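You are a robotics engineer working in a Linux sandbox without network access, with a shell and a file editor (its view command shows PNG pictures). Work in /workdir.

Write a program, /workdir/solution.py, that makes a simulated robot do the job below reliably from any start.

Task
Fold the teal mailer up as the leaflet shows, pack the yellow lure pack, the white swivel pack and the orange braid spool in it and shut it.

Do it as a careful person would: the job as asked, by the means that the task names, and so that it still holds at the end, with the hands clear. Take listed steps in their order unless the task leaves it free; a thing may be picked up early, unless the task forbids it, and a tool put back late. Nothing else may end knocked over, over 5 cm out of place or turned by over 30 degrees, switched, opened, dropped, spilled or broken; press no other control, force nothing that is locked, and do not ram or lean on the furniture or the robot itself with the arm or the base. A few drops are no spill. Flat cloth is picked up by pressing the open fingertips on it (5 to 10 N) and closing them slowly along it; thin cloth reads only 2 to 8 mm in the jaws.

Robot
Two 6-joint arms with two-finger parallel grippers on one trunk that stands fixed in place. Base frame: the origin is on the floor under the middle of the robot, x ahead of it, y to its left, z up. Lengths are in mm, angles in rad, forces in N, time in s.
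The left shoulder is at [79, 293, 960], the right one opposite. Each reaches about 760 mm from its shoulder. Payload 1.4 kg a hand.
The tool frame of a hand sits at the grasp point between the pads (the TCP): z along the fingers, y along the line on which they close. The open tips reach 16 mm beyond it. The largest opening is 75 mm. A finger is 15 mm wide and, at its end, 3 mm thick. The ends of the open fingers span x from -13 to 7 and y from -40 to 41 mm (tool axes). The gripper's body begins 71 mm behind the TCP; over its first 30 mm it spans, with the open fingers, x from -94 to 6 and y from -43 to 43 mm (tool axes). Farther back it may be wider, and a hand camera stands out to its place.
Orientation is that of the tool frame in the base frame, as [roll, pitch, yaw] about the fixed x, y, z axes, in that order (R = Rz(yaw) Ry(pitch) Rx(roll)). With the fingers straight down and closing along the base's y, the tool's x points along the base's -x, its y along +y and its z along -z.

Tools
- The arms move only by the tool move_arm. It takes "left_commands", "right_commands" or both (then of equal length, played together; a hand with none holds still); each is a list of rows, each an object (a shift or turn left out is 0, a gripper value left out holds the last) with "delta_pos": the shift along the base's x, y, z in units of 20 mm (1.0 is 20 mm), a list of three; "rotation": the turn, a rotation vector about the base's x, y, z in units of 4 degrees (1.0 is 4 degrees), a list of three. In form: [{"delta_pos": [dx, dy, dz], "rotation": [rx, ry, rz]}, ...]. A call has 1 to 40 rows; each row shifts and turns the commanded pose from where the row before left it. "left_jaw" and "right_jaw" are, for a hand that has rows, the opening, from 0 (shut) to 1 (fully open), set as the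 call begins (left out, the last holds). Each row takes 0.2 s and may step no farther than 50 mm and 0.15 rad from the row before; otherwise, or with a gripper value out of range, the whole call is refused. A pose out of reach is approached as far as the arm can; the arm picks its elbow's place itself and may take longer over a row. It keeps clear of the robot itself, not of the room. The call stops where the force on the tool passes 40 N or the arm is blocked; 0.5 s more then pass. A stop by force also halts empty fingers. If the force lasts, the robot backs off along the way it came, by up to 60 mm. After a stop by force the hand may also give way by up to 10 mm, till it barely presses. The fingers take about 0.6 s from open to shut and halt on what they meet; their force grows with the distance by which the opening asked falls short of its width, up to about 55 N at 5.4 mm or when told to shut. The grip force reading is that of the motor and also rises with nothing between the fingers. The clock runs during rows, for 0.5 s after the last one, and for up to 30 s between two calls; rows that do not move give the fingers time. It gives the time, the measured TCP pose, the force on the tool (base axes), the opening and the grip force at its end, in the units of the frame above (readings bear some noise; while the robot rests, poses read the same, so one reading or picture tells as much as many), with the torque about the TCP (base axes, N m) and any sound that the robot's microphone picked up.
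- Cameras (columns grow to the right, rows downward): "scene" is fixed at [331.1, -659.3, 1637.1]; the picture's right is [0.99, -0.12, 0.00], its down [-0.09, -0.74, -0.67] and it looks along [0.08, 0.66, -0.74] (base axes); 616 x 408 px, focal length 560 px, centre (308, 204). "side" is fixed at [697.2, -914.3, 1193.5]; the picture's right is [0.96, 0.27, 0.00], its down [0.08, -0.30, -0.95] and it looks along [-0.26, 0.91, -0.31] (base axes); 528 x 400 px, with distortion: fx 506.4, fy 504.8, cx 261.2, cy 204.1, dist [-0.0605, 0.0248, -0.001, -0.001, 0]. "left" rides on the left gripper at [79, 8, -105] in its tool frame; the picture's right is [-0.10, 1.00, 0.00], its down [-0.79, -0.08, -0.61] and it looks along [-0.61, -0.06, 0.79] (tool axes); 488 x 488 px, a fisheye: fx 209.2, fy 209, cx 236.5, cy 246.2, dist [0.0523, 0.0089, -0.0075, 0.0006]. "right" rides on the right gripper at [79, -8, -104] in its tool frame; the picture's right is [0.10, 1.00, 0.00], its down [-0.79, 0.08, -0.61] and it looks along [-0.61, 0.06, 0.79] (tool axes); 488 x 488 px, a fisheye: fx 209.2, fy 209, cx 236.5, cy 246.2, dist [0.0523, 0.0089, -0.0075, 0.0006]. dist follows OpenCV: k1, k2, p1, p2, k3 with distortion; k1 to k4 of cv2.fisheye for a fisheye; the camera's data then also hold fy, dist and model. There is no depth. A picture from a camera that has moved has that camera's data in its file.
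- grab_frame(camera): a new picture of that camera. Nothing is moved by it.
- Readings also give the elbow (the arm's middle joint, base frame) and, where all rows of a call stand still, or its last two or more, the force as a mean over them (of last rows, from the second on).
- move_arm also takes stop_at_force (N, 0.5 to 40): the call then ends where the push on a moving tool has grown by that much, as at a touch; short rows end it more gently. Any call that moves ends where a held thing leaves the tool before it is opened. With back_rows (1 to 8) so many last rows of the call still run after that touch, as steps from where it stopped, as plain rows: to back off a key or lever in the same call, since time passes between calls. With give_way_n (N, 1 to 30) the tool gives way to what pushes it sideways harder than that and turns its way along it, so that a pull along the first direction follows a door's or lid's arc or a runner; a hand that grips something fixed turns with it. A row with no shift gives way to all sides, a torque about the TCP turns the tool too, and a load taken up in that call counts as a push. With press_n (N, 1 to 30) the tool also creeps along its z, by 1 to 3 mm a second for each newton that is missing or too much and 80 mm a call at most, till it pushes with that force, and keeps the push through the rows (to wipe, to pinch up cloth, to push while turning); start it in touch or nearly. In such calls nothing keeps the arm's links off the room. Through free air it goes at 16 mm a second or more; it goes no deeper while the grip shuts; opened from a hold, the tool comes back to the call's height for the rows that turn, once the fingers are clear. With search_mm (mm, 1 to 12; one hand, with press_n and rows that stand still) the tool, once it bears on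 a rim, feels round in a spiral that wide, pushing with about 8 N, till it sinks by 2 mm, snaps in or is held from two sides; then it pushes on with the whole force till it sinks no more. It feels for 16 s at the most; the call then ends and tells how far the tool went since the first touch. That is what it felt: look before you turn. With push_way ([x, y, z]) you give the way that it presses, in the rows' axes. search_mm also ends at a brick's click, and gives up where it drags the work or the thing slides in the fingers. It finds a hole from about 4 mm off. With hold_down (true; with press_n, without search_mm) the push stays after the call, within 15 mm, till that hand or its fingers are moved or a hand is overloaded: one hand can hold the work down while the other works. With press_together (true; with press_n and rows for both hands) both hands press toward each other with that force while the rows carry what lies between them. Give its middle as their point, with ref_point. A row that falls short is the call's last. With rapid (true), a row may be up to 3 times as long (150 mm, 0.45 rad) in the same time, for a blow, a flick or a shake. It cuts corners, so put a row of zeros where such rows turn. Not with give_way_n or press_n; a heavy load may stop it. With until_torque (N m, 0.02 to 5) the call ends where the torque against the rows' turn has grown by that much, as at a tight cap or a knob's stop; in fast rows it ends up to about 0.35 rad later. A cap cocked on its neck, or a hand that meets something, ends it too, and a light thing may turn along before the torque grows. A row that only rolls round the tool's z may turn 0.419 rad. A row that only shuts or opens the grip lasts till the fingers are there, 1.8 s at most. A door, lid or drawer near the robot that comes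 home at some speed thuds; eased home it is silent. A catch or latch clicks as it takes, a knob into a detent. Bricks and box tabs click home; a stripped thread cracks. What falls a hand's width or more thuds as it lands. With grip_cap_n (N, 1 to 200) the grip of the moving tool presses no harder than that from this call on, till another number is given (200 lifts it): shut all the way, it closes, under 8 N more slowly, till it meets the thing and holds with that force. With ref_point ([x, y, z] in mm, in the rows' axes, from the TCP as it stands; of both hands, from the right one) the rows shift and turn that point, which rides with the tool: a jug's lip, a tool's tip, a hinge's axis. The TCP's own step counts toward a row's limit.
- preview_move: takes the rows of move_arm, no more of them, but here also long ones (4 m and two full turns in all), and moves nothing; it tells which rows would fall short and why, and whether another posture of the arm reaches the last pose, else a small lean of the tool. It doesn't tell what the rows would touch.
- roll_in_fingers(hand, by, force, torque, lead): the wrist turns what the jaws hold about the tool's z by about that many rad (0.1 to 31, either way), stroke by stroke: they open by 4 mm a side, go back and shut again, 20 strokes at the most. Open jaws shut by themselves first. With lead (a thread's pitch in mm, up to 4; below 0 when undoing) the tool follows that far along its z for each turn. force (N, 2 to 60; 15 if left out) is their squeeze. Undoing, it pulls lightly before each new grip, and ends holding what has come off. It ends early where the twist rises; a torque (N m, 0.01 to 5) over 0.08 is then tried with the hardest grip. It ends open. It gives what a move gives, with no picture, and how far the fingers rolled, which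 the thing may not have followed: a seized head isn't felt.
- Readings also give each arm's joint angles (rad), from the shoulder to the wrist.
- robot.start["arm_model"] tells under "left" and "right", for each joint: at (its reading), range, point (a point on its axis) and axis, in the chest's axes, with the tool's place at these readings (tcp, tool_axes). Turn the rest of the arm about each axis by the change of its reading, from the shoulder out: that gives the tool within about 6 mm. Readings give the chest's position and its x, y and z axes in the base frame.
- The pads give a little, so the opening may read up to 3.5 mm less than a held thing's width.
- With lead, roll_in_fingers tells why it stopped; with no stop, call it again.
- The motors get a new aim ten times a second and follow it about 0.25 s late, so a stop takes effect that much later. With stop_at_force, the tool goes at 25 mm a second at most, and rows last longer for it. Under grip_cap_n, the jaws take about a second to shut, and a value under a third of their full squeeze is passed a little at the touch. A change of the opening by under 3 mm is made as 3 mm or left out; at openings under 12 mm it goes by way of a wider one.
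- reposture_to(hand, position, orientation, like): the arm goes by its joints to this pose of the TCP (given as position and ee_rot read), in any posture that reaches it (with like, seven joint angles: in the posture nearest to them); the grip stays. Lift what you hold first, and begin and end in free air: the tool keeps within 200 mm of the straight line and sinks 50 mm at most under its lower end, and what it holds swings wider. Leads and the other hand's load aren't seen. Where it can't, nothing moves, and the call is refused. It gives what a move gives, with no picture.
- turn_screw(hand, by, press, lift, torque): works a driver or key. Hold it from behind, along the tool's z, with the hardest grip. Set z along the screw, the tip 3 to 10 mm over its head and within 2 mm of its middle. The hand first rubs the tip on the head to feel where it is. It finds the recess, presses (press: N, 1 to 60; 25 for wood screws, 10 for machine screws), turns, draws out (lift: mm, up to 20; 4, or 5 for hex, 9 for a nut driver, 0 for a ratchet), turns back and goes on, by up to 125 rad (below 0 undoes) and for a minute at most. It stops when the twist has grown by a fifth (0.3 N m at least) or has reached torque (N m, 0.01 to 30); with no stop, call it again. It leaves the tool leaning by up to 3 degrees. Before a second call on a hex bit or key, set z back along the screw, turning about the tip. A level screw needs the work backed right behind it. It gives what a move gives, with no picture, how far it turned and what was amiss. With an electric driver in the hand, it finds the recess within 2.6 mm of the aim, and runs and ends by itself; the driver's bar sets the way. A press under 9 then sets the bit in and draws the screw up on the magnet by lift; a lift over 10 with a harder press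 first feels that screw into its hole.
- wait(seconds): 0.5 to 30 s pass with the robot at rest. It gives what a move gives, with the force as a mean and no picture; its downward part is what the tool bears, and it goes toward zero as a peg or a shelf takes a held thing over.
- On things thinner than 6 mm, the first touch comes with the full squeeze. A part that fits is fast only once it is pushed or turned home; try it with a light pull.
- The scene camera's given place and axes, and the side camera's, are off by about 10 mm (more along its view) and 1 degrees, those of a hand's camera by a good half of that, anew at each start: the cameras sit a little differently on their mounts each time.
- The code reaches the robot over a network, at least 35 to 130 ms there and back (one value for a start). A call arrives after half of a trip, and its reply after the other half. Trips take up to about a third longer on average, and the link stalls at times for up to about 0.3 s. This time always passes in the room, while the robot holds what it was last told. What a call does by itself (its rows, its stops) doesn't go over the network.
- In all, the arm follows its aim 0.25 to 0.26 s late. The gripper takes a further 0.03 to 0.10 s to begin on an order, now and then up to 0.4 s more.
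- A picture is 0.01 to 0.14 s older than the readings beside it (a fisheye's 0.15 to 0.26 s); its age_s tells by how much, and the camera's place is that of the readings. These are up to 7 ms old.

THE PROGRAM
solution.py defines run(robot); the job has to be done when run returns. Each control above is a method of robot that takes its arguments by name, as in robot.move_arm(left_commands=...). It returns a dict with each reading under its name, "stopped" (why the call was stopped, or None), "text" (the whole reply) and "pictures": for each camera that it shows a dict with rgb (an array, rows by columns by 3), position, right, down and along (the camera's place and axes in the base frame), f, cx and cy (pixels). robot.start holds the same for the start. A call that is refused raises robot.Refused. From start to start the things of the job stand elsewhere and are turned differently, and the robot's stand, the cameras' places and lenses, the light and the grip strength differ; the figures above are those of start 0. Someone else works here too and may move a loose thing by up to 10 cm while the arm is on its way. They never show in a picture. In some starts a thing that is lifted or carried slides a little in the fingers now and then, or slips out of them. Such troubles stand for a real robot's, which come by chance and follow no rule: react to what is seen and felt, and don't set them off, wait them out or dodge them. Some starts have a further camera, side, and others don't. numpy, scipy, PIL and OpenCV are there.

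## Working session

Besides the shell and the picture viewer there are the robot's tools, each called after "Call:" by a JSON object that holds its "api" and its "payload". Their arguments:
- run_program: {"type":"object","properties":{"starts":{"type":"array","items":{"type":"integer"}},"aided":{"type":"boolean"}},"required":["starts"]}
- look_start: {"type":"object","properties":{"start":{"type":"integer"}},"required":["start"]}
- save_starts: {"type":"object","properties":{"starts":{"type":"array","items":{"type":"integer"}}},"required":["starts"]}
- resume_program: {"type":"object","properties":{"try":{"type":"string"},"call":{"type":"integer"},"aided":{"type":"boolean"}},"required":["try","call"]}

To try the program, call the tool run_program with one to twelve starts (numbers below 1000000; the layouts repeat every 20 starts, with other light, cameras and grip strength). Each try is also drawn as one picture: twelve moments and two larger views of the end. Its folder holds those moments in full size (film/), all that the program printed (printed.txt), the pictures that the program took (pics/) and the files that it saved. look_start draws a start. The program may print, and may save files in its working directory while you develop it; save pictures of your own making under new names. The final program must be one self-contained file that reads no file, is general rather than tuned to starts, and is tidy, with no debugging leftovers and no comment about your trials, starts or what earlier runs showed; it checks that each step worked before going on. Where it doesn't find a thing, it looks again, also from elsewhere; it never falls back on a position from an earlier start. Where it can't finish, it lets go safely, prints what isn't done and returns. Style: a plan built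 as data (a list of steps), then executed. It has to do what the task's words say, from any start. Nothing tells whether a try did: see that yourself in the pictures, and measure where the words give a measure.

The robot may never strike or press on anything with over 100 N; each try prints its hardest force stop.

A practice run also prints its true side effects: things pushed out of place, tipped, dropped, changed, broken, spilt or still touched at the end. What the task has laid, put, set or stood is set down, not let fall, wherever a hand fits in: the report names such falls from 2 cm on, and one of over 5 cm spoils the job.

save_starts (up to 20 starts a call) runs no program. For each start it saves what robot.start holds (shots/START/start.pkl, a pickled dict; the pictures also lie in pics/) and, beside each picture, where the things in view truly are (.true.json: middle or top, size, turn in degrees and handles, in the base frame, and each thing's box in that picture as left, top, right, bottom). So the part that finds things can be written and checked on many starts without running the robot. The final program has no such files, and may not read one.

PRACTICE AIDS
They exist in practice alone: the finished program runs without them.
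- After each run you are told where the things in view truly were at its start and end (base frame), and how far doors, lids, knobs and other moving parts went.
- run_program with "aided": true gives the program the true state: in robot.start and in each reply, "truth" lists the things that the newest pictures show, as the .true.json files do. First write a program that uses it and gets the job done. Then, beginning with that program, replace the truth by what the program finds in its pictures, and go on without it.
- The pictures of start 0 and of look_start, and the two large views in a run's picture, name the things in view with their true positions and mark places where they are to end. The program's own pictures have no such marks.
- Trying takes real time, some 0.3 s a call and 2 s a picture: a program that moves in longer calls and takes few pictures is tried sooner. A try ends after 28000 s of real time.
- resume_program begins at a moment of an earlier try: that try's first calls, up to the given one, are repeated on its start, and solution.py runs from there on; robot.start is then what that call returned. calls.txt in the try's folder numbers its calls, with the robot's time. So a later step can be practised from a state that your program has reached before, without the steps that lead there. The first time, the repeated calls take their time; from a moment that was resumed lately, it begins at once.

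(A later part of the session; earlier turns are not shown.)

View /workdir/tmp/a.png

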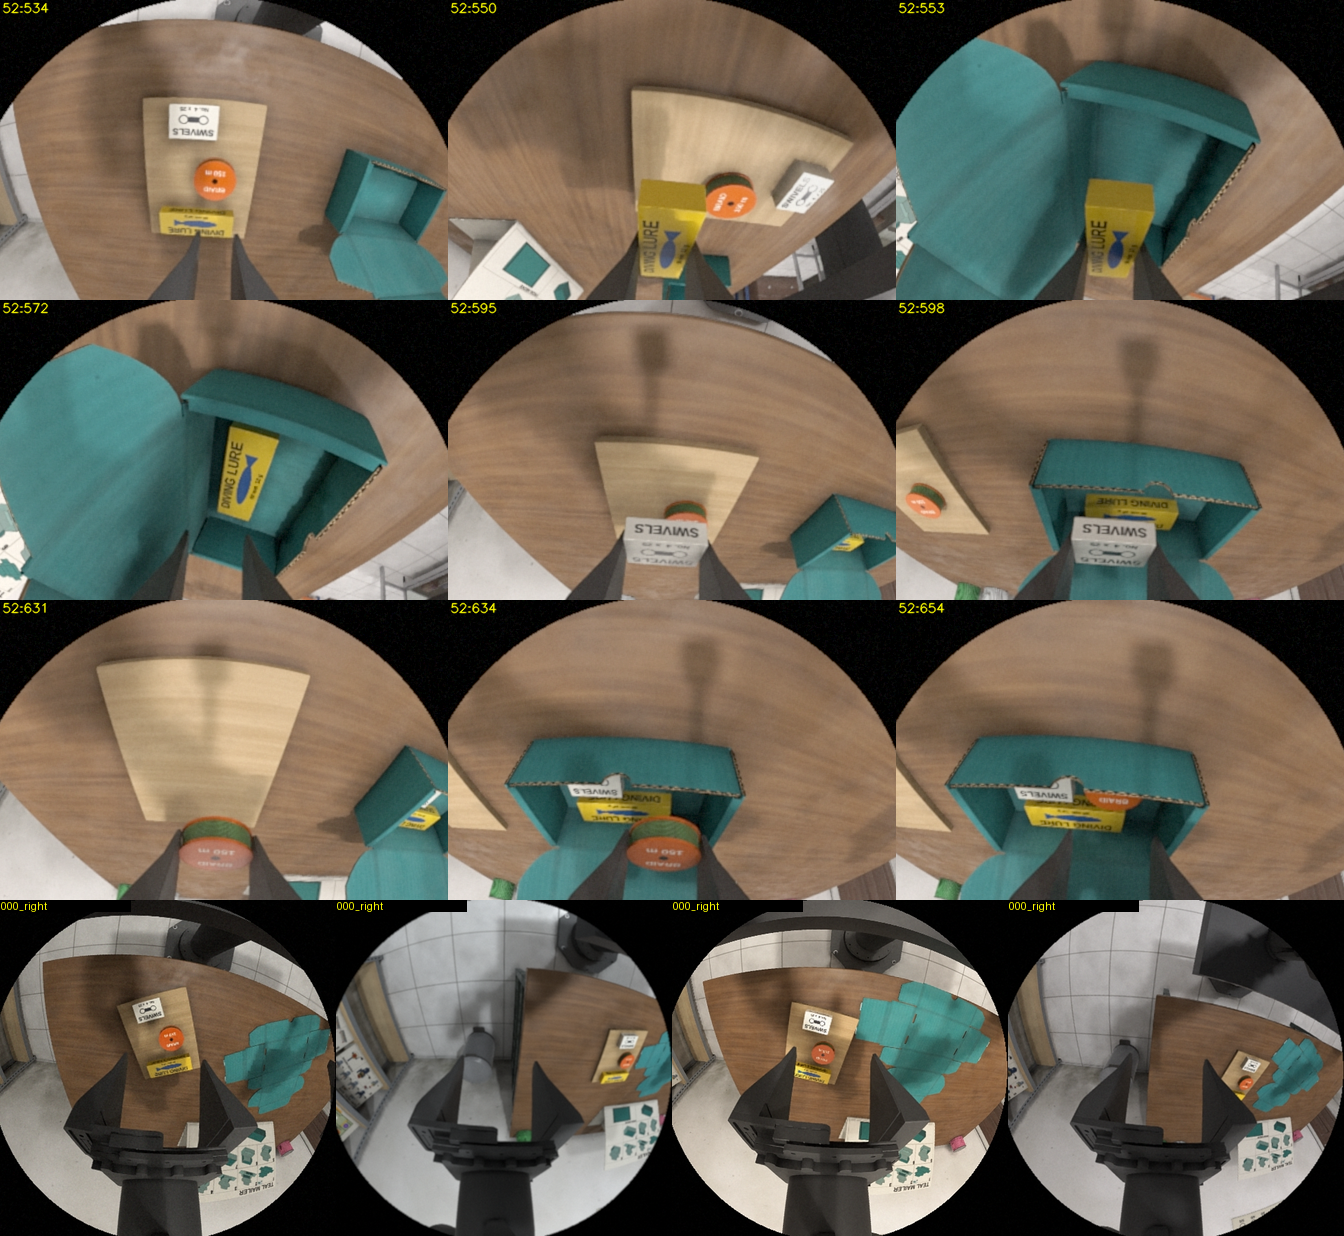

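```bash
cd /workdir; ls; ls src dev; wc -l src/*.py dev/devlib.py; cat src/a_geom.py
```

```text
dev
pics
runs
shots
solution.py
src
start0
tmp
dev:
__pycache__
base.py
cam.py
clear.py
devlib.py
kin.py
mont.py
shape.py
views.py

src:
__pycache__
a_geom.py
b_arm.py
c_blank.py
c_shape.py
d_calib.py
g_moves.py
h_steps.py
i_pack.py
j_shut.py
  180 src/a_geom.py
  357 src/b_arm.py
  151 src/c_blank.py
  136 src/c_shape.py
  121 src/d_calib.py
   71 src/g_moves.py
  326 src/h_steps.py
   88 src/i_pack.py
  159 src/j_shut.py
  105 dev/devlib.py
 1694 total
import re
from collections import namedtuple

import cv2
import numpy as np
from scipy.ndimage import map_coordinates
from scipy.optimize import least_squares
from scipy.sparse.csgraph import dijkstra
from scipy.spatial.distance import cdist
from scipy.spatial.transform import Rotation
from scipy.stats import qmc

HANDS = ("left", "right")
SIGN = {"left": 1, "right": -1}
OTHER = {"left": "right", "right": "left"}
X, Y, Z = np.eye(3)


class Trouble(Exception):
    """A step that did not work and cannot be mended."""


# ---------------------------------------------------------------- geometry

def unit(v):
    v = np.asarray(v, float)
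    return v / np.linalg.norm(v)


def skew(v):
    return np.array([[0, -v[2], v[1]], [v[2], 0, -v[0]], [-v[1], v[0], 0]], float)


def rotation(vector):
    angle = np.linalg.norm(vector)
    if angle < 1e-12:
        return np.eye(3)
    k = skew(vector) / angle
    return np.eye(3) + np.sin(angle) * k + (1 - np.cos(angle)) * k @ k


def turn(axis, degrees):
    return rotation(np.asarray(axis, float) * np.radians(degrees))


def rotvec(matrix):
    return Rotation.from_matrix(matrix).as_rotvec()


def pose(axes=None, place=(0, 0, 0)):
    t = np.eye(4)
    if axes is not None:
        t[:3, :3] = axes
    t[:3, 3] = place
    return t


def small_pose(six):
    return pose(rotation(six[3:]), six[:3])


def inverse(t):
    return pose(t[:3, :3].T, -t[:3, :3].T @ t[:3, 3])


def apply(t, points):
    return np.asarray(points, float) @ t[:3, :3].T + t[:3, 3]


def about(point, axes):
    """The motion that turns by these axes about a point."""
    point = np.asarray(point, float)
    return pose(axes, point - axes @ point)


def gap(a, b):
    """Shift and turn from pose a to pose b, in the base's axes."""
    return np.r_[b[:3, 3] - a[:3, 3], rotvec(b[:3, :3] @ a[:3, :3].T)]


def between(a, b, share):
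    step = gap(a, b) * share
    return pose(rotation(step[3:]) @ a[:3, :3], a[:3, 3] + step[:3])


def aim(along, camera_side):
    """Tool axes with the fingers along one way and the camera toward another."""
    z = unit(along)
    x = unit(np.asarray(camera_side, float) - z * np.dot(camera_side, z))
    return np.c_[x, np.cross(z, x), z]


def heading(degrees):
    return turn(Z, degrees)[:, 0]


def yaw_of(t):
    return np.degrees(np.arctan2(t[1, 0], t[0, 0]))


def wrap(degrees):
    return (degrees + 180) % 360 - 180


# ---------------------------------------------------------------- pictures

class View:
    """A picture with its lens and the place that it was taken from."""

    def __init__(self, name, data):
        self.name = name
        self.rgb = np.asarray(data["rgb"])
        self.focal = np.array([data["f"], data.get("fy", data["f"])])
        self.centre = np.array([data["cx"], data["cy"]]) - 0.5
        self.model = data.get("model")
        self.dist = np.asarray(data.get("dist", np.zeros(5)), float)
        u, _, v = np.linalg.svd(np.c_[data["right"], data["down"], data["along"]])
        self.given = pose(u @ v, data["position"])
        self.pose = self.given
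        self.hands = {}
        colour = self.rgb.astype(np.float32)
        red, green, blue = cv2.split(colour)
        self.tealness = (green + blue - 2 * red) / (red + green + blue + 30)
        self.teal_level = green + blue - red
        self.teal = np.clip((self.tealness - 0.08) / 0.27, 0, 1)
        self.free = self.inside(np.dstack(np.indices(self.rgb.shape[:2])[::-1]))

    def pixels(self, points):
        """Pixels of points given in the camera's own frame."""
        x, y, z = np.moveaxis(np.asarray(points, float), -1, 0)
        k = self.dist
        if self.model == "fisheye":
            r = np.hypot(x, y) + 1e-9
            t = np.minimum(np.arctan2(r, z), 1.75)
            s = t * (1 + t**2 * (k[0] + t**2 * (k[1] + t**2 * (k[2] + t**2 * k[3])))) / r
            x, y = x * s, y * s
        else:
            z = np.maximum(z, 1e-3)
            x, y = x / z, y / z
            r2 = np.minimum(x * x + y * y, 1.5)
            g = 1 + r2 * (k[0] + r2 * (k[1] + r2 * k[4]))
            x, y = (x * g + 2 * k[2] * x * y + k[3] * (r2 + 2 * x * x),
                    y * g + k[2] * (r2 + 2 * y * y) + 2 * k[3] * x * y)
        return np.stack([x, y], -1) * self.focal + self.centre

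    def project(self, points, camera=None):
        return self.pixels(apply(inverse(self.pose if camera is None else camera), points))

    def inside(self, px, margin=3):
        h, w = self.rgb.shape[:2]
        ok = (px >= margin).all(-1) & (px[..., 0] < w - 1 - margin) & (px[..., 1] < h - 1 - margin)
        if self.model == "fisheye":
            ok &= np.linalg.norm(px - self.centre, axis=-1) < 1.16 * self.focal[0] - margin
        return ok

    def clear(self, px):
        """Whether pixels lie in the picture and are not hidden by the robot."""
        px = np.clip(np.round(px), 0, len(self.free) - 1).astype(int)
        return self.free[px[..., 1], px[..., 0]]

    def hide(self, centres, radii):
        """Note the pixels that these balls cover."""
        local = apply(inverse(self.pose), centres)
        far = np.linalg.norm(local, axis=1)
        covered = np.zeros(self.free.shape, np.uint8)
        for i in np.nonzero((far > radii + 30) & (local[:, 2] > 0))[0]:
            size = 1.1 * self.focal[0] * np.arcsin(radii[i] / far[i]) + 4
            cv2.circle(covered, np.round(self.pixels(local[i])).astype(int), int(size), 1, -1)
        self.free &= covered == 0

    def from_above(self, image, low, high, height, cell):
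        """The image laid onto a level plane, and where that plane is in view."""
        xs, ys = (np.arange(a, b, cell) for a, b in zip(low, high))
        grid = np.dstack([*np.meshgrid(xs, ys), np.full((len(ys), len(xs)), height)])
        px = self.project(grid).astype(np.float32)
        return cv2.remap(image, px[..., 0], px[..., 1], cv2.INTER_LINEAR), self.inside(px)


def sample(image, px):
    return map_coordinates(image, [px[..., 1], px[..., 0]], order=1, mode="nearest")
```

```bash
cd /workdir; cat src/b_arm.py
```

```text
from a_geom import *
# ---------------------------------------------------------------- arms

JOINTS = [0, 1, 3, 4, 5, 6]
TIP = np.array([0.0, 0.0, 15.3])        # middle of the fingers' end, tool frame
OPENING = 75.0
STIFFNESS = np.array([80, 80, 80, 10, 10, 10.0])        # N m / rad
FRICTION = np.array([6, 2, 12, 11, 13, 13.5]) * 1e-3    # rad that a joint trails its aim
FRICTION_PER_LOAD = np.array([0, 2.0, 0, 0, 0, 0]) * 1e-3
SAG = np.array([0, 0.7, 0.7, 3.7, 1.7, 0]) * 1e-3       # rad / N m, beyond the motors
HANG = np.array([0, 0, 0, 2.9, 2.0, 0]) * 1e-3          # rad of play that the load takes up
SLACK = np.array([2.7, 1.1, 0.2, 0.4, 1.5, 1.2]) * 1e-3  # rad of play that motion takes up
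LINK_MASSES = (1.5, 1.0, 0.45, 0.4, 0.7)
# Slices of a finger: z and least x in the tip's frame, and its thickness there.
FINGER = ((0, -5.5, 2.5), (-12, -17, 5), (-25, -30, 8), (-40, -44, 13), (-55, -64, 19), (-70, -105, 25), (-86, -105, 25))
BALLS = np.array([*((x, y, -96, 12) for x in (-84, -58, -32, -6) for y in (-33, 0, 33)),
                  *((-44, 0, z, 32) for z in (-125, -150, -182)),
                  *((x, 0, -132, 12) for x in (10, 30, 50)), (86, 0, -129, 27)], float)
PLATFORM = np.eye(4), (-150, -400, 800), (150, 400, 890)
TABLE = 740.0                           # nominal height of the table top
TABLE_TOP = np.eye(4), (200, -900, 0), (1200, 900, TABLE)
LEAFLET = np.eye(4), (635, -400, 0), (1200, 900, 1010)


PARK = {"left": pose(aim(-Z, -X), (290, 430, 930)), "right": pose(aim(-Z, -X), (290, -330, 930))}
HUBS = [pose(turn(-Y, 35) @ aim(-Z, -X), (340, y, 990)) for y in (-120, 60, 240)]


class Arm:
    """Kinematics of one arm: as its motors read, and as it truly stands."""

    def __init__(self, name, start):
        model = start["arm_model"][name]
        chest = np.array(start["chest position"])
        self.name = name
        self.home = np.array(model["at"])[JOINTS]
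        self.limits = np.array(model["range"])[JOINTS]
        self.points = np.array(model["point"])[JOINTS] + chest
        self.axes = np.array([unit(model["axis"][j]) for j in JOINTS])
        self.skews = [skew(a) for a in self.axes]
        u, _, v = np.linalg.svd(np.array(model["tool_axes"]).T)
        self.tool = pose(u @ v, model["tcp"] + chest)
        self.lens = inverse(self.tool) @ View(name, start["pictures"][name]).given
        self.offsets = np.zeros(6)
        self.mount = np.eye(4)
        self.stand = np.eye(4)
        self.read(start)
        self.wanted = self.q.copy()
        self.lean = np.zeros(6)
        self.trim = np.zeros(6)
        self.bend = np.zeros(6)
        self.commanded = self.chain(self.home)[0]

    def read(self, reply):
        self.q = np.array(reply[self.name + "_joint angles"])[JOINTS]
        self.width = reply[self.name + "_gripper_width"]
        self.force = np.array(reply[self.name + "_ft_force"])
        read = Rotation.from_euler("xyz", reply[self.name + "_ee_rot"]).as_matrix()
        self.reading = pose(read, reply[self.name + "_position"])

    def chain(self, q):
        """The tool's pose and the joints' points and axes at these angles."""
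        r, t = np.eye(3), np.zeros(3)
        points, axes = np.empty((6, 3)), np.empty((6, 3))
        for j, (k, angle) in enumerate(zip(self.skews, q - self.home)):
            points[j], axes[j] = r @ self.points[j] + t, r @ self.axes[j]
            r = r @ (np.eye(3) + np.sin(angle) * k + (1 - np.cos(angle)) * k @ k)
            t = points[j] - r @ self.points[j]
        return pose(r, t) @ self.tool, points, axes

    def load(self, q):
        """Torque of the arm's own weight on each joint."""
        tool, p, axes = self.chain(q)
        centres = [(p[1] + p[2]) / 2, (p[2] + p[3]) / 2, (p[3] + p[4]) / 2, p[5],
                   apply(tool, [-44, 0, -95])]
        torque, moment, mass = np.zeros(6), np.zeros(3), 0.0
        for j in range(5, 0, -1):
            moment = moment + LINK_MASSES[j - 1] * centres[j - 1]
            mass += LINK_MASSES[j - 1]
            lever = (moment - mass * p[j]) * 9.81e-3
            torque[j] = axes[j, 1] * lever[0] - axes[j, 0] * lever[1]
        return torque

    def droop(self, q, lean=0.0):
        load = self.load(q)
        return SAG * load + HANG * np.tanh(load / 0.1) - SLACK * lean

    def tip(self, q=None):
        """True pose of the fingers' end."""
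        angles = self.q + self.droop(self.q, self.lean) - self.bend if q is None else q + self.droop(q)
        return self.stand @ self.chain(angles + self.offsets)[0] @ pose(place=TIP)

    def camera(self, tip):
        return tip @ pose(place=-TIP) @ self.lens @ self.mount

    def balls(self, q, width):
        """Centres and radii of balls that make up the hand and the arm."""
        tool, points, axes = self.chain(q + self.offsets)
        tip = tool @ pose(place=TIP)
        fingers = [(x, side * (width + thick) / 2, z, thick / 2) for z, least, thick in FINGER
                   for x in np.linspace(least + thick / 2, 6 - thick / 2, 2 - int(z / 20)) for side in (1, -1)]
        hand = np.vstack([fingers, BALLS])
        wrist = apply(tip, (-44, 0, -182))
        motor = wrist + 58 * axes[4] * np.sign((points[4] - wrist) @ axes[4])
        links = np.vstack([np.linspace(a, b, n) for a, b, n in (
            (wrist, motor, 3), (points[4], points[3], 3), (points[3], points[2], 9))])
        return (apply(self.stand, np.vstack([apply(tip, hand[:, :3]), links])),
                np.r_[hand[:, 3], np.full(len(links), 36.0)])

    def jacobian(self, q):
        tool, points, axes = self.chain(q)
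        tip = tool @ pose(place=TIP)
        return tip, np.vstack([np.cross(axes, tip[:3, 3] - points).T, axes.T])

    def solve(self, target, seed=None, margin=0.05):
        """Motor angles that truly put the fingers' end at the target, or None."""
        scale = np.array([200, 200, 200, 1, 1, 1.0])
        low, high = (self.limits + self.offsets[:, None] + [margin, -margin]).T
        low[2] = max(low[2], 0.4)
        q = (self.wanted if seed is None else seed) + self.offsets
        target = inverse(self.stand) @ target
        for _ in range(40):
            tip, jac = self.jacobian(q)
            error, jac = gap(tip, target) / scale, jac / scale[:, None]
            if np.abs(error).max() < 2e-4:
                return q - self.offsets - self.droop(q - self.offsets)
            step = jac.T @ np.linalg.solve(jac @ jac.T + 1e-4 * np.eye(6), error)
            q, before = np.clip(q + step * min(1, 0.5 / np.abs(step).max()), low, high), q
            if np.abs(q - before).max() < 1e-5:
                break
        return None

    def seed(self, target):
        """A plain elbow-up posture toward the target."""
        dx, dy = target[:2, 3] - self.points[0, :2]
        bearing = np.arctan2(dy, dx) * self.axes[0, 2]
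        return np.array([bearing, 0.7, 1.4, 0.9, 1.57, 0.0])

    def reach(self, target, margin=0.05):
        for seed in (self.seed(target), self.wanted):
            q = self.solve(target, seed, margin)
            if q is not None:
                return q
        return None

    def order(self, q, push):
        """The pose to command so that the joints come to q and the tip pushes so."""
        self.lean = np.clip(self.lean + (q - self.wanted) / 1.5e-3, -1, 1)
        self.trim = self.trim * np.exp(-np.abs(q - self.wanted) / 0.15)
        self.wanted = q
        drag = FRICTION + FRICTION_PER_LOAD * np.abs(self.load(q))
        torque = self.jacobian(q)[1][:3].T @ push / 1e3
        self.bend = SAG * torque
        aim_at = q + drag * self.lean + self.trim + torque / STIFFNESS + self.bend
        return self.chain(np.clip(aim_at, *(self.limits + [0.01, -0.01]).T))[0]


class Rig:
    """Both arms and the cameras, in terms of where the fingers' ends truly are."""

    def __init__(self, robot):
        self.robot = robot
        self.arms = {h: Arm(h, robot.start) for h in HANDS}
        self.push = {h: np.zeros(3) for h in HANDS}
        self.laden = False
        self.heard = ""
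        self.blocks = []
        self.fixed = {name: np.eye(4) for name in robot.start["pictures"] if name not in HANDS}

    def update(self, reply):
        self.heard += str(reply.get("heard") or "")
        for arm in self.arms.values():
            arm.read(reply)

    def wait(self, seconds):
        self.update(self.robot.wait(seconds=seconds))

    def aim(self, hand):
        """The pose that the fingers' end is meant to have."""
        return self.arms[hand].tip(self.arms[hand].wanted)

    def look(self, name):
        view = View(name, self.robot.grab_frame(camera=name)["pictures"][name])
        view.hands = {h: (arm.tip(), arm.width) for h, arm in self.arms.items()}
        if name in HANDS:
            arm = self.arms[name]
            view.pose = arm.camera(arm.tip())
            view.joints = arm.q + arm.droop(arm.q, arm.lean)
        else:
            view.pose = self.fixed[name] @ view.given
        for arm in self.arms.values():
            view.hide(*arm.balls(arm.q, arm.width))
        return view

    def play(self, paths, jaws=None, **options):
        """Send one row for each joint waypoint; False if the call ended early."""
        count = max(len(p) for p in paths.values())
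        paths = {h: list(p) + [p[-1]] * (count - len(p)) for h, p in paths.items()}
        steps, waypoint_of_row = {h: [] for h in paths}, []
        for i in range(count):
            goals = {h: self.arms[h].order(p[i], self.push[h]) for h, p in paths.items()}
            gaps = {h: gap(self.arms[h].commanded, goals[h]) for h in paths}
            parts = max(int(max(np.linalg.norm(g[:3]) / 48, np.linalg.norm(g[3:]) / 0.145)) + 1
                        for g in gaps.values())
            waypoint_of_row += [i] * parts
            for h in paths:
                steps[h] += [gaps[h] / parts] * parts
                self.arms[h].commanded = goals[h]
        for first in range(0, len(waypoint_of_row), 40):
            call = dict(options)
            for h in paths:
                call[h + "_commands"] = [
                    {"delta_pos": (s[:3] / 20).tolist(), "rotation": (s[3:] / np.radians(4)).tolist()}
                    for s in steps[h][first:first + 40]]
            for h, width in (jaws or {}).items():
                call[h + "_jaw"] = float(np.clip(width / OPENING, 0, 1))
            reply = self.robot.move_arm(**call)
            self.update(reply)
            stop = reply["stopped"]
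            if not stop and "out of reach" not in reply["text"]:
                continue
            print("The arm was stopped:", stop or "out of reach")
            for h in HANDS if stop else paths:
                self.arms[h].commanded = self.arms[h].reading
            for h in HANDS:
                if stop and h not in paths:
                    self.hold(h, rows=2)
            row = re.search(r"row (\d+)", stop or "")
            if row and "left the tool" in stop and not self.laden:
                done = waypoint_of_row[min(first + int(row[1]), len(waypoint_of_row)) - 1]
                return self.play({h: p[done:] for h, p in paths.items()}, **options)
            for h in paths:
                arm = self.arms[h]
                arm.wanted, arm.lean = arm.q.copy(), np.zeros(6)
                arm.bend, self.push[h] = np.zeros(6), np.zeros(3)
            return False
        return True

    def line(self, hand, targets, step=8.0, swing=0.06):
        """Joint waypoints along straight lines through the targets."""
        arm = self.arms[hand]
        q, path = arm.wanted, []
        here = arm.tip(q)
        for target in targets:
            g = gap(here, target)
            count = int(max(np.linalg.norm(g[:3]) / step, np.linalg.norm(g[3:]) / swing)) + 1
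            for i in range(1, count + 1):
                q = arm.solve(between(here, target, i / count), q, 0.02)
                if q is None:
                    raise Trouble(f"the {hand} hand cannot reach {target[:3, 3].round()}")
                path.append(q)
            here = target
        return path

    def slide(self, hand, *targets, step=8.0, swing=0.06, jaw=None, **options):
        jaws = None if jaw is None else {hand: jaw}
        return self.play({hand: self.line(hand, targets, step, swing)}, jaws, **options)

    def swing(self, hand, start, end, step=35.0):
        """Joint waypoints on a straight line in joint space."""
        arm = self.arms[hand]
        far = np.linalg.norm(gap(arm.tip(start), arm.tip(end))[:3])
        count = int(max(far / step, np.linalg.norm(end - start) * 3.4 / step * 2.5)) + 2
        return list(np.linspace(start, end, count + 1)[1:])

    def clearance(self, hand, postures, width):
        """For each posture, how far the arm stays from all known things and the other arm."""
        other = self.arms[OTHER[hand]]
        balls = [self.arms[hand].balls(q, width) for q in postures]
        centres, radii = np.array([c for c, _ in balls]), balls[0][1]
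        theirs, their_radii = other.balls(other.q, other.width)
        nearest = (cdist(centres.reshape(-1, 3), theirs) - their_radii).min(1).reshape(len(balls), -1)
        for frame, low, high in (PLATFORM, TABLE_TOP, LEAFLET, *self.blocks):
            local = apply(inverse(frame), centres)
            nearest = np.minimum(nearest, np.linalg.norm(local - np.clip(local, low, high), axis=-1))
        return (nearest - radii).min(1)

    def route(self, hand, goal, width):
        """The shortest way to a posture, over a few turning points, that keeps clear of things."""
        arm = self.arms[hand]
        ends = [arm.wanted, goal]
        tips = [arm.tip(q) for q in ends]
        room = self.clearance(hand, ends, width)
        stops = list(ends)

        def cost(a, b):
            path = self.swing(hand, a, b, 12)
            places = np.array([arm.chain(q)[0][:3, 3] for q in [*ends, *path]])
            needed = np.minimum((room + 0.2 * cdist(places[2:], places[:2])).min(1) - 2, 20)
            return len(path) + 200 * np.maximum(needed - self.clearance(hand, path, width), 0).max()

        if cost(*ends) > len(self.swing(hand, *ends, 12)):
            for q, tip in zip(ends, tips):
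                out = SIGN[hand] * Y
                for shift in (-60 * tip[:3, 2], 70 * Z, 140 * Z, 50 * Z - 90 * X, 50 * Z + 100 * out):
                    stops.append(arm.solve(pose(place=shift) @ tip, q))
            stops += [arm.reach(p) for p in (PARK[hand], *HUBS)]
            stops = [q for q in stops if q is not None]
        costs = np.zeros((len(stops), len(stops)))
        for i, j in zip(*np.triu_indices(len(stops), 1)):
            costs[i, j] = cost(stops[i], stops[j])
        before = dijkstra(costs, directed=False, indices=1, return_predecessors=True)[1]
        path, here = [], 0
        while here != 1:
            path += self.swing(hand, stops[here], stops[before[here]])
            here = before[here]
        if len(stops) > 2: print('route', hand, len(path), 'clear', self.clearance(hand, path, width).min().round(), room.round())
        return path

    def travel(self, hand, goal, jaw=None):
        """Move through free air, by the joints."""
        arm = self.arms[hand]
        q = arm.reach(goal) if goal.ndim == 2 else goal
        if q is None:
            raise Trouble(f"the {hand} hand cannot reach {goal[:3, 3].round()}")
        if np.abs(q - arm.wanted).max() < 1e-3 and jaw is None:
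            return True
        path = self.route(hand, q, arm.width if jaw is None else jaw)
        return self.play({hand: path}, None if jaw is None else {hand: jaw})

    def hold(self, *hands, rows=1, jaws=None, **options):
        return self.play({h: [self.arms[h].wanted] * rows for h in hands}, jaws, **options)

    def miss(self, hand):
        """How far the fingers' end is from where it is wanted."""
        arm = self.arms[hand]
        return gap(arm.tip(arm.wanted + arm.bend), arm.tip(arm.q))[:3]

    def settle(self, hand, within=0.8, tries=5, most=0.012):
        """Nudge the joints, by so many rad at most, until they stand where they are wanted."""
        arm = self.arms[hand]
        for _ in range(tries):
            error = arm.wanted + arm.bend - arm.q
            if np.linalg.norm(self.miss(hand)) < within and np.abs(error).max() < 0.01:
                break
            lever = np.linalg.norm(arm.jacobian(arm.q)[1][:3], axis=0)
            off = np.abs(error) * lever > within / 2
            behind = off & (error * arm.lean > 0.5 * np.abs(error))
            arm.trim = np.clip(arm.trim + np.where(behind, error, 0), -most, most)
            past = off & ~behind
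            arm.trim = np.where(past, 0.5 * arm.trim, arm.trim)
            arm.lean = np.where(past, 0.85 * np.sign(error), arm.lean)
            self.hold(hand)
        return self.miss(hand)

    def insist(self, hand, way, most, within=0.7, tries=8):
        """Push harder along a way, up to a force, until the fingers' end is as far as wanted."""
        arm = self.arms[hand]
        levers = arm.jacobian(arm.q)[1][:3].T @ way
        stiffness = 1e3 / (levers**2 / STIFFNESS).sum()
        for _ in range(tries):
            short, spare = -self.miss(hand) @ way, most - self.push[hand] @ way
            if short < within or spare < 0.05:
                break
            self.push[hand] = self.push[hand] + way * min(stiffness * short + 0.15, spare)
            self.hold(hand)
        return -self.miss(hand) @ way
```

```bash
cd /workdir; cat src/c_shape.py src/c_blank.py
```

```text
from b_arm import *
# ---------------------------------------------------------------- fitting shapes to pictures

Slab = namedtuple("Slab", "outline parent hinge axis heights", defaults=(None, None, None, (-1.45, 1.45)))
Fit = namedtuple("Fit", "pose angles share count doubt")


class Shape:
    """Convex slabs of one colour, hinged to each other; cut sides may be of another colour."""

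    def __init__(self, slabs, cut_sides, spacing=5.0):
        self.slabs, self.names = slabs, list(slabs)
        most = max(len(s.outline) for s in slabs.values()) + 2
        self.planes = np.tile([0, 0, 1, 1e5], (len(slabs), most, 1))
        self.coloured = np.ones((len(slabs), most), bool)
        self.moves = np.eye(len(slabs), dtype=bool)        # [slab, hinge]: the hinge moves the slab
        points, ways, owners = [], [], []
        for k, slab in enumerate(slabs.values()):
            if slab.parent:
                self.moves[k] |= self.moves[self.names.index(slab.parent)]
            corners = np.array(slab.outline, float)
            self.planes[k, :2] = (0, 0, -1, -slab.heights[0]), (0, 0, 1, slab.heights[1])
            for i, (a, b) in enumerate(zip(corners, np.roll(corners, -1, 0)), 2):
                along = unit(b - a)
                out = along[::-1] * [1, -1]
                out *= np.sign(out @ (a - corners.mean(0)))
                self.planes[k, i] = *out, 0, out @ a
                self.coloured[k, i] = not cut_sides or any(
                    cv2.pointPolygonTest(np.float32(s.outline), tuple((a + b + out) / 2), False) > 0
                    for s in slabs.values())
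                count = max(round(np.linalg.norm(b - a) / spacing), 1)
                for p in a + (b - a) * (np.arange(count)[:, None] + 0.5) / count:
                    points += [(*p, z) for z in slab.heights]
                    ways += [(*along, 0)] * 2
                    owners += [k] * 2
        self.points, self.ways, self.owners = np.array(points), np.array(ways), np.array(owners)

    def frames(self, angles):
        """Where each slab lies in the shape's frame, given the hinges' angles in degrees."""
        frames = {}
        for name, slab in self.slabs.items():
            frames[name] = np.eye(4) if slab.parent is None else frames[slab.parent] @ about(
                (*slab.hinge, 0), turn(slab.axis, angles.get(name, 0.0)))
        return frames

    def blocks(self, place, angles):
        """The slabs as blocks: frame, least and greatest corner."""
        return [(place @ frame, (*np.min(s.outline, 0), s.heights[0]), (*np.max(s.outline, 0), s.heights[1]))
                for s, frame in zip(self.slabs.values(), self.frames(angles).values())]

    def cast(self, frames, rays):
        """For rays from the frames' origin: how far they get, and whether they meet the colour."""
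        normals = np.einsum("kij,kmj->mki", frames[:, :3, :3], self.planes[..., :3])
        offsets = np.float32(self.planes[..., 3].T + (normals * frames[:, :3, 3]).sum(-1))[..., None]
        slopes = np.float32(normals) @ np.float32(rays.T) + np.float32(1e-9)
        enter = np.where(slopes < 0, offsets / slopes, -np.inf)
        near, far = enter.max(0), np.where(slopes > 0, offsets / slopes, np.inf).min(0)
        near[(near > far) | (near < 0)] = np.inf
        first, each = near.argmin(0), np.arange(len(rays))
        return near[first, each], np.isfinite(near[first, each]) & self.coloured[first, enter[:, first, each].argmax(0)]

    def borders(self, view, place, angles, among=None):
        """Edge points where the colour ends as seen in the view: their numbers and outward ways."""
        frames = inverse(view.pose) @ place @ np.array(list(self.frames(angles).values()))
        index = np.nonzero(np.ones(len(self.owners)) if among is None else among[self.owners])[0]
        points = self.placed(frames, index)
        across = np.cross(points, np.einsum("nij,nj->ni", frames[self.owners[index], :3, :3], self.ways[index]))
        across *= (np.linalg.norm(points, axis=1) / (np.linalg.norm(across, axis=1) + 1e-9) / view.focal[0])[:, None]
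        keep = np.nonzero(view.clear(view.pixels(points)))[0]
        (a, here), (b, there) = (self.cast(frames, points[keep] + s * across[keep]) for s in (-0.2, 0.2))
        across[keep[there]] *= -1
        keep = keep[(here != there) & (np.minimum(a, b) > 0.985)]
        here, there = (self.cast(frames, points[keep] + s * across[keep])[1] for s in (-1.3, 1.3))
        keep = keep[here & ~there]
        return index[keep], across[keep]

    def placed(self, frames, index):
        own = frames[self.owners[index]]
        return np.einsum("nij,nj->ni", own[:, :3, :3], self.points[index]) + own[:, :3, 3]

    def drops(self, view, image, place, angles, reach, among=None):
        """For each border point: how the colour drops along a short line across the border."""
        index, outward = self.borders(view, place, angles, among)
        points = self.placed(inverse(view.pose) @ place @ np.array(list(self.frames(angles).values())), index)
        px = view.pixels(points)
        normal = view.pixels(points + outward) - px
        normal = (normal / np.linalg.norm(normal, axis=1, keepdims=True))[:, None]
        shifts = np.linspace(-reach, reach, 2 * int(min(2 * reach, max(reach, 8))) + 1)
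        line = px[:, None] + normal * shifts[:, None]
        drop = (sample(image, line - 1.2 * normal) - sample(image, line + 1.2 * normal)) * view.clear(line)
        return index, px, normal[:, 0], shifts, drop

    def support(self, view, image, place, angles, reach, among=None):
        """How many border points the picture bears out, less those that it does not."""
        *_, shifts, drop = self.drops(view, image, place, angles, reach, among)
        found = np.clip(drop / 0.5, 0, 1) * (1 - 0.4 * (shifts / reach) ** 2)
        return (found.max(1) - 0.4).sum()

    def fit(self, view, image, place, angles, spread, slack, reaches=(12, 6, 3, 2), among=None):
        """Move the shape, by about `spread` (mm and rad, own axes), and its hinges, by about
        `slack` (degrees), onto the borders that the picture shows."""
        hinges = [self.names.index(name) for name in slack]
        prior = np.r_[spread, list(slack.values())]
        x = np.zeros(len(prior))

        def state(x):
            return place @ small_pose(x[:6]), {**angles, **{n: angles[n] + d for n, d in zip(slack, x[6:])}}

        def pixels(x, index):
            here, turned = state(x)
            return view.pixels(self.placed(inverse(view.pose) @ here @ np.array(list(self.frames(turned).values())), index))

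        for reach in reaches:
            index, px, normal, shifts, drop = self.drops(view, image, *state(x), reach, among)
            best = (np.minimum(drop, 0.6) * (1 - 0.5 * np.abs(shifts) / reach) + 0.1 * drop).argmax(1)
            peak = np.maximum(drop - 0.5 * drop[np.arange(len(best)), best][:, None], 0)
            peak *= np.abs(shifts - shifts[best][:, None]) < 2.6
            ok = drop[np.arange(len(best)), best] > 0.25
            index, normal = index[ok], normal[ok]
            misses = (peak[ok] * shifts).sum(1) / peak[ok].sum(1)
            slopes = np.array([((pixels(x + 1e-3 * e * prior, index) - px[ok]) * normal).sum(1) / 1e-3
                               for e in np.eye(len(x))]).T
            step, scale = np.zeros(len(x)), max(0.7, reach / 5)
            for widen in (4, 3, 2, 1.5, 1, 1, 1):
                weights = 1 / (1 + ((misses - slopes @ step) / (scale * widen)) ** 2) ** 1.5 / (2.5 * scale) ** 2
                known = (slopes.T * weights) @ slopes + np.eye(len(x))
                step = np.linalg.solve(known, slopes.T @ (weights * misses) - x / prior)
            x = x + step * prior
        good = (np.abs(misses - slopes @ step) < 1.5).sum()
        doubt = prior * np.sqrt(np.diag(np.linalg.inv(known)))
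        return Fit(*state(x), good / max(len(ok), 1), good, dict(zip([*range(6), *slack], doubt)))

    def scan(self, view, image, place, angles, name, choices, among):
        """The support for each angle that one hinge might have."""
        among = among & self.moves[:, self.names.index(name)]
        return np.array([self.support(view, image, place, {**angles, name: a}, 3, among) for a in choices])
from c_shape import *
# ---------------------------------------------------------------- the mailer
# Mailer frame: origin in the middle of the floor panel, at the card's mid-plane;
# u toward the lid, v to the left, z up. Outlines are those of the flat blank.

CARD = 2.9
FRONT, SIDE, WALL = 54.0, 93.2, 58.0
EAR, WING, LID = 89.8, 82.0, 104.0


def mirrored(half):
    return half + [(u, -v) for u, v in half[::-1]]


def make_panels():
    lid_start, lid_end = FRONT + WALL, FRONT + WALL + LID
    panels = {
        "floor": Slab(mirrored([(-FRONT, SIDE), (FRONT, SIDE)])),
        "front": Slab(mirrored([(-lid_start, EAR), (-FRONT, EAR)]), "floor", (-FRONT, 0), Y),
        "back": Slab(mirrored([(FRONT, EAR), (lid_start, EAR)]), "floor", (FRONT, 0), -Y),
        "lid": Slab(mirrored([(lid_start, WING), (lid_end, WING)]), "back", (lid_start, 0), -Y),
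        "tuck": Slab(mirrored([(lid_end, 77), (252, 77), (263, 72), (267.5, 61)]), "lid", (lid_end, 0), -Y),
    }
    ear = [(57, EAR), (57.5, 137), (60, 140), (94.5, 140), (108, 116), (109.5, EAR)]
    sides = {
        "front ear": ("front", EAR, [(-u, v) for u, v in ear]),
        "back ear": ("back", EAR, ear),
        "outer": ("floor", SIDE, [(-55.3, SIDE), (-55.3, 151.3), (55.3, 151.3), (55.3, SIDE)]),
        "rim": ("outer", 151.3, [(-51, 151.3), (-50.8, 158), (50.8, 158), (51, 151.3)]),
        "inner": ("rim", 158, [(-50.8, 158), (-48.7, 214.5), (48.7, 214.5), (50.8, 158)]),
        "wing": ("lid", WING, [(114, WING), (115, 90), (119, 99), (126, 108), (134, 116),
                               (145, 123.7), (158, 130.7), (192, 130.7), (208.7, WING)]),
    }
    for side, sign in SIGN.items():
        for name, (parent, v, outline) in sides.items():
            parent = f"{side} {parent}" if parent in sides else parent
            panels[f"{side} {name}"] = Slab([(a, sign * b) for a, b in outline], parent, (0, sign * v), sign * X)
    return panels


PANELS = make_panels()
MAILER = Shape(PANELS, cut_sides=True)
panel_poses, mailer_blocks = MAILER.frames, MAILER.blocks


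def blank_mask(cell, size, yaw=0.0):
    """The flat blank as a square image about its origin."""
    mask = np.zeros((size, size), np.uint8)
    for outline, *_ in PANELS.values():
        corners = np.array(outline) @ turn(Z, yaw)[:2, :2].T / cell + size // 2
        cv2.fillPoly(mask, [np.round(corners * 16).astype(np.int32)], 1, shift=4)
    return mask


def blank_edges():
    """Points along the flat blank's outline and their outward normals."""
    mask = blank_mask(0.5, 1200)
    points, normals = [], []
    for outline, *_ in PANELS.values():
        corners = np.array(outline, float)
        for a, b in zip(corners, np.roll(corners, -1, 0)):
            length = np.linalg.norm(b - a)
            along = (b - a) / length
            for p in a + np.arange(3, length - 2, 4)[:, None] * along:
                for n in (along[::-1] * [1, -1], along[::-1] * [-1, 1]):
                    col, row = np.round((p + np.arange(2, 10)[:, None] * n) / 0.5 + 600).astype(int).T
                    on_tab = abs(p[1]) > 210 and 17 < abs(p[0]) < 41
                    on_notch = p[0] < -110 and abs(p[1]) < 13
                    if not (mask[row, col].any() or on_tab or on_notch):
                        points.append([*p, CARD / 2])
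                        normals.append([*n, 0])
    return np.array(points), np.array(normals)


BLANK_POINTS, BLANK_NORMALS = blank_edges()
TABLE_AREA = (100, -350), (800, 600)


def find_blank(view):
    """Rough pose of the flat blank and the share of it that was seen."""
    cell, size = 5.0, 113
    low, high = np.subtract(TABLE_AREA[0], 280), np.add(TABLE_AREA[1], 280)
    teal, seen = view.from_above(view.tealness, low, high, TABLE + CARD, cell)
    votes = np.where(teal > 0.22, 1.0, np.where(teal < -0.12, -1.0, 0.0)).astype(np.float32) * seen
    best = (0.0, None)
    for yaw in range(-180, 180, 4):
        mask = blank_mask(cell, size, yaw)
        kernel = 2.0 * mask - cv2.dilate(mask, np.ones((7, 7), np.uint8))
        scores = cv2.matchTemplate(votes, kernel.astype(np.float32), cv2.TM_CCORR)
        _, score, _, at = cv2.minMaxLoc(scores)
        if score / mask.sum() > best[0]:
            place = low + (np.array(at) + size // 2) * cell
            best = score / mask.sum(), pose(turn(Z, yaw), [*place, TABLE + CARD / 2])
    return best[1], best[0]


def edge_normals(view, camera, points, outward):
    """Pixels of outline points, and the outline's outward direction there."""
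    px = view.project(points, camera)
    along = view.project(points + np.cross(Z, outward), camera) - px
    normal = along[:, ::-1] * [1, -1] / (np.linalg.norm(along, axis=1, keepdims=True) + 1e-9)
    sign = np.sign(((view.project(points + outward, camera) - px) * normal).sum(1))
    return px, normal * sign[:, None]


def fit_blank(view, camera, reaches=(24, 12, 6, 3, 2)):
    """The camera's pose in the flat blank's frame, from the outline; None if it is not found."""
    for reach in reaches:
        px, normal = edge_normals(view, camera, BLANK_POINTS, BLANK_NORMALS)
        shifts = np.arange(-reach, reach + 0.01, 0.25 if reach < 5 else 1.0)
        line = px[:, None] + normal[:, None] * shifts[:, None]
        out = normal[:, None]
        rise = sample(view.teal_level, line - out) - sample(view.teal_level, line + out)
        rise *= (sample(view.tealness, line - 2 * out) > 0.15) & view.inside(line)
        rise *= sample(view.tealness, line + 2.5 * out) < -0.08
        ok = rise.max(1) > 25
        if ok.sum() < 90:
            return None
        peak = np.maximum(rise[ok] - 0.7 * rise[ok].max(1, keepdims=True), 0)
        peak *= np.abs(shifts - shifts[rise[ok].argmax(1)][:, None]) < 2
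        found = px[ok] + normal[ok] * ((peak * shifts).sum(1) / peak.sum(1))[:, None]

        def misses(x):
            moved = view.project(BLANK_POINTS[ok], camera @ small_pose(x))
            return ((moved - found) * normal[ok]).sum(1)

        fit = least_squares(misses, np.zeros(6), loss="cauchy", f_scale=max(0.4, reach / 6),
                            x_scale=[1, 1, 1, 0.01, 0.01, 0.01])
        camera = camera @ small_pose(fit.x)
    good = np.abs(fit.fun) < 0.8
    return camera if good.sum() > 90 and good.mean() > 0.75 else None


def finger_tips(views):
    """Pixels of the two open fingertips, from pictures with changing backgrounds."""
    stack = np.array([v.rgb for v in views], np.float32)
    colour = stack.max(-1) - stack.min(-1)
    ground = np.sort(colour + 0.5 * stack.mean(-1), axis=0)[len(views) // 2:].mean(0)
    tips = []
    for guess in views[0].project(apply(views[0].hands[views[0].name][0], TIP_MARKS)):
        x0, y0 = np.round(guess).astype(int) - [22, 22]
        patch = cv2.resize(ground[y0:y0 + 56, x0:x0 + 45], None, fx=4, fy=4, interpolation=cv2.INTER_CUBIC)
        dark = patch < (np.percentile(patch, 3) + np.percentile(patch, 60)) / 2
        count, labels, stats, _ = cv2.connectedComponentsWithStats(dark.astype(np.uint8))
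        rows, cols = np.nonzero(labels == 1 + stats[1:, cv2.CC_STAT_AREA].argmax())
        end = rows < rows.min() + 12
        tips.append((np.array([cols[end].mean(), rows[end].mean()]) - 1.5) / 4 + [x0, y0])
    return np.array(tips)


TIP_MARKS = np.array([[6.5, -38.5, -3.6], [6.5, 38.5, -3.6]])
```

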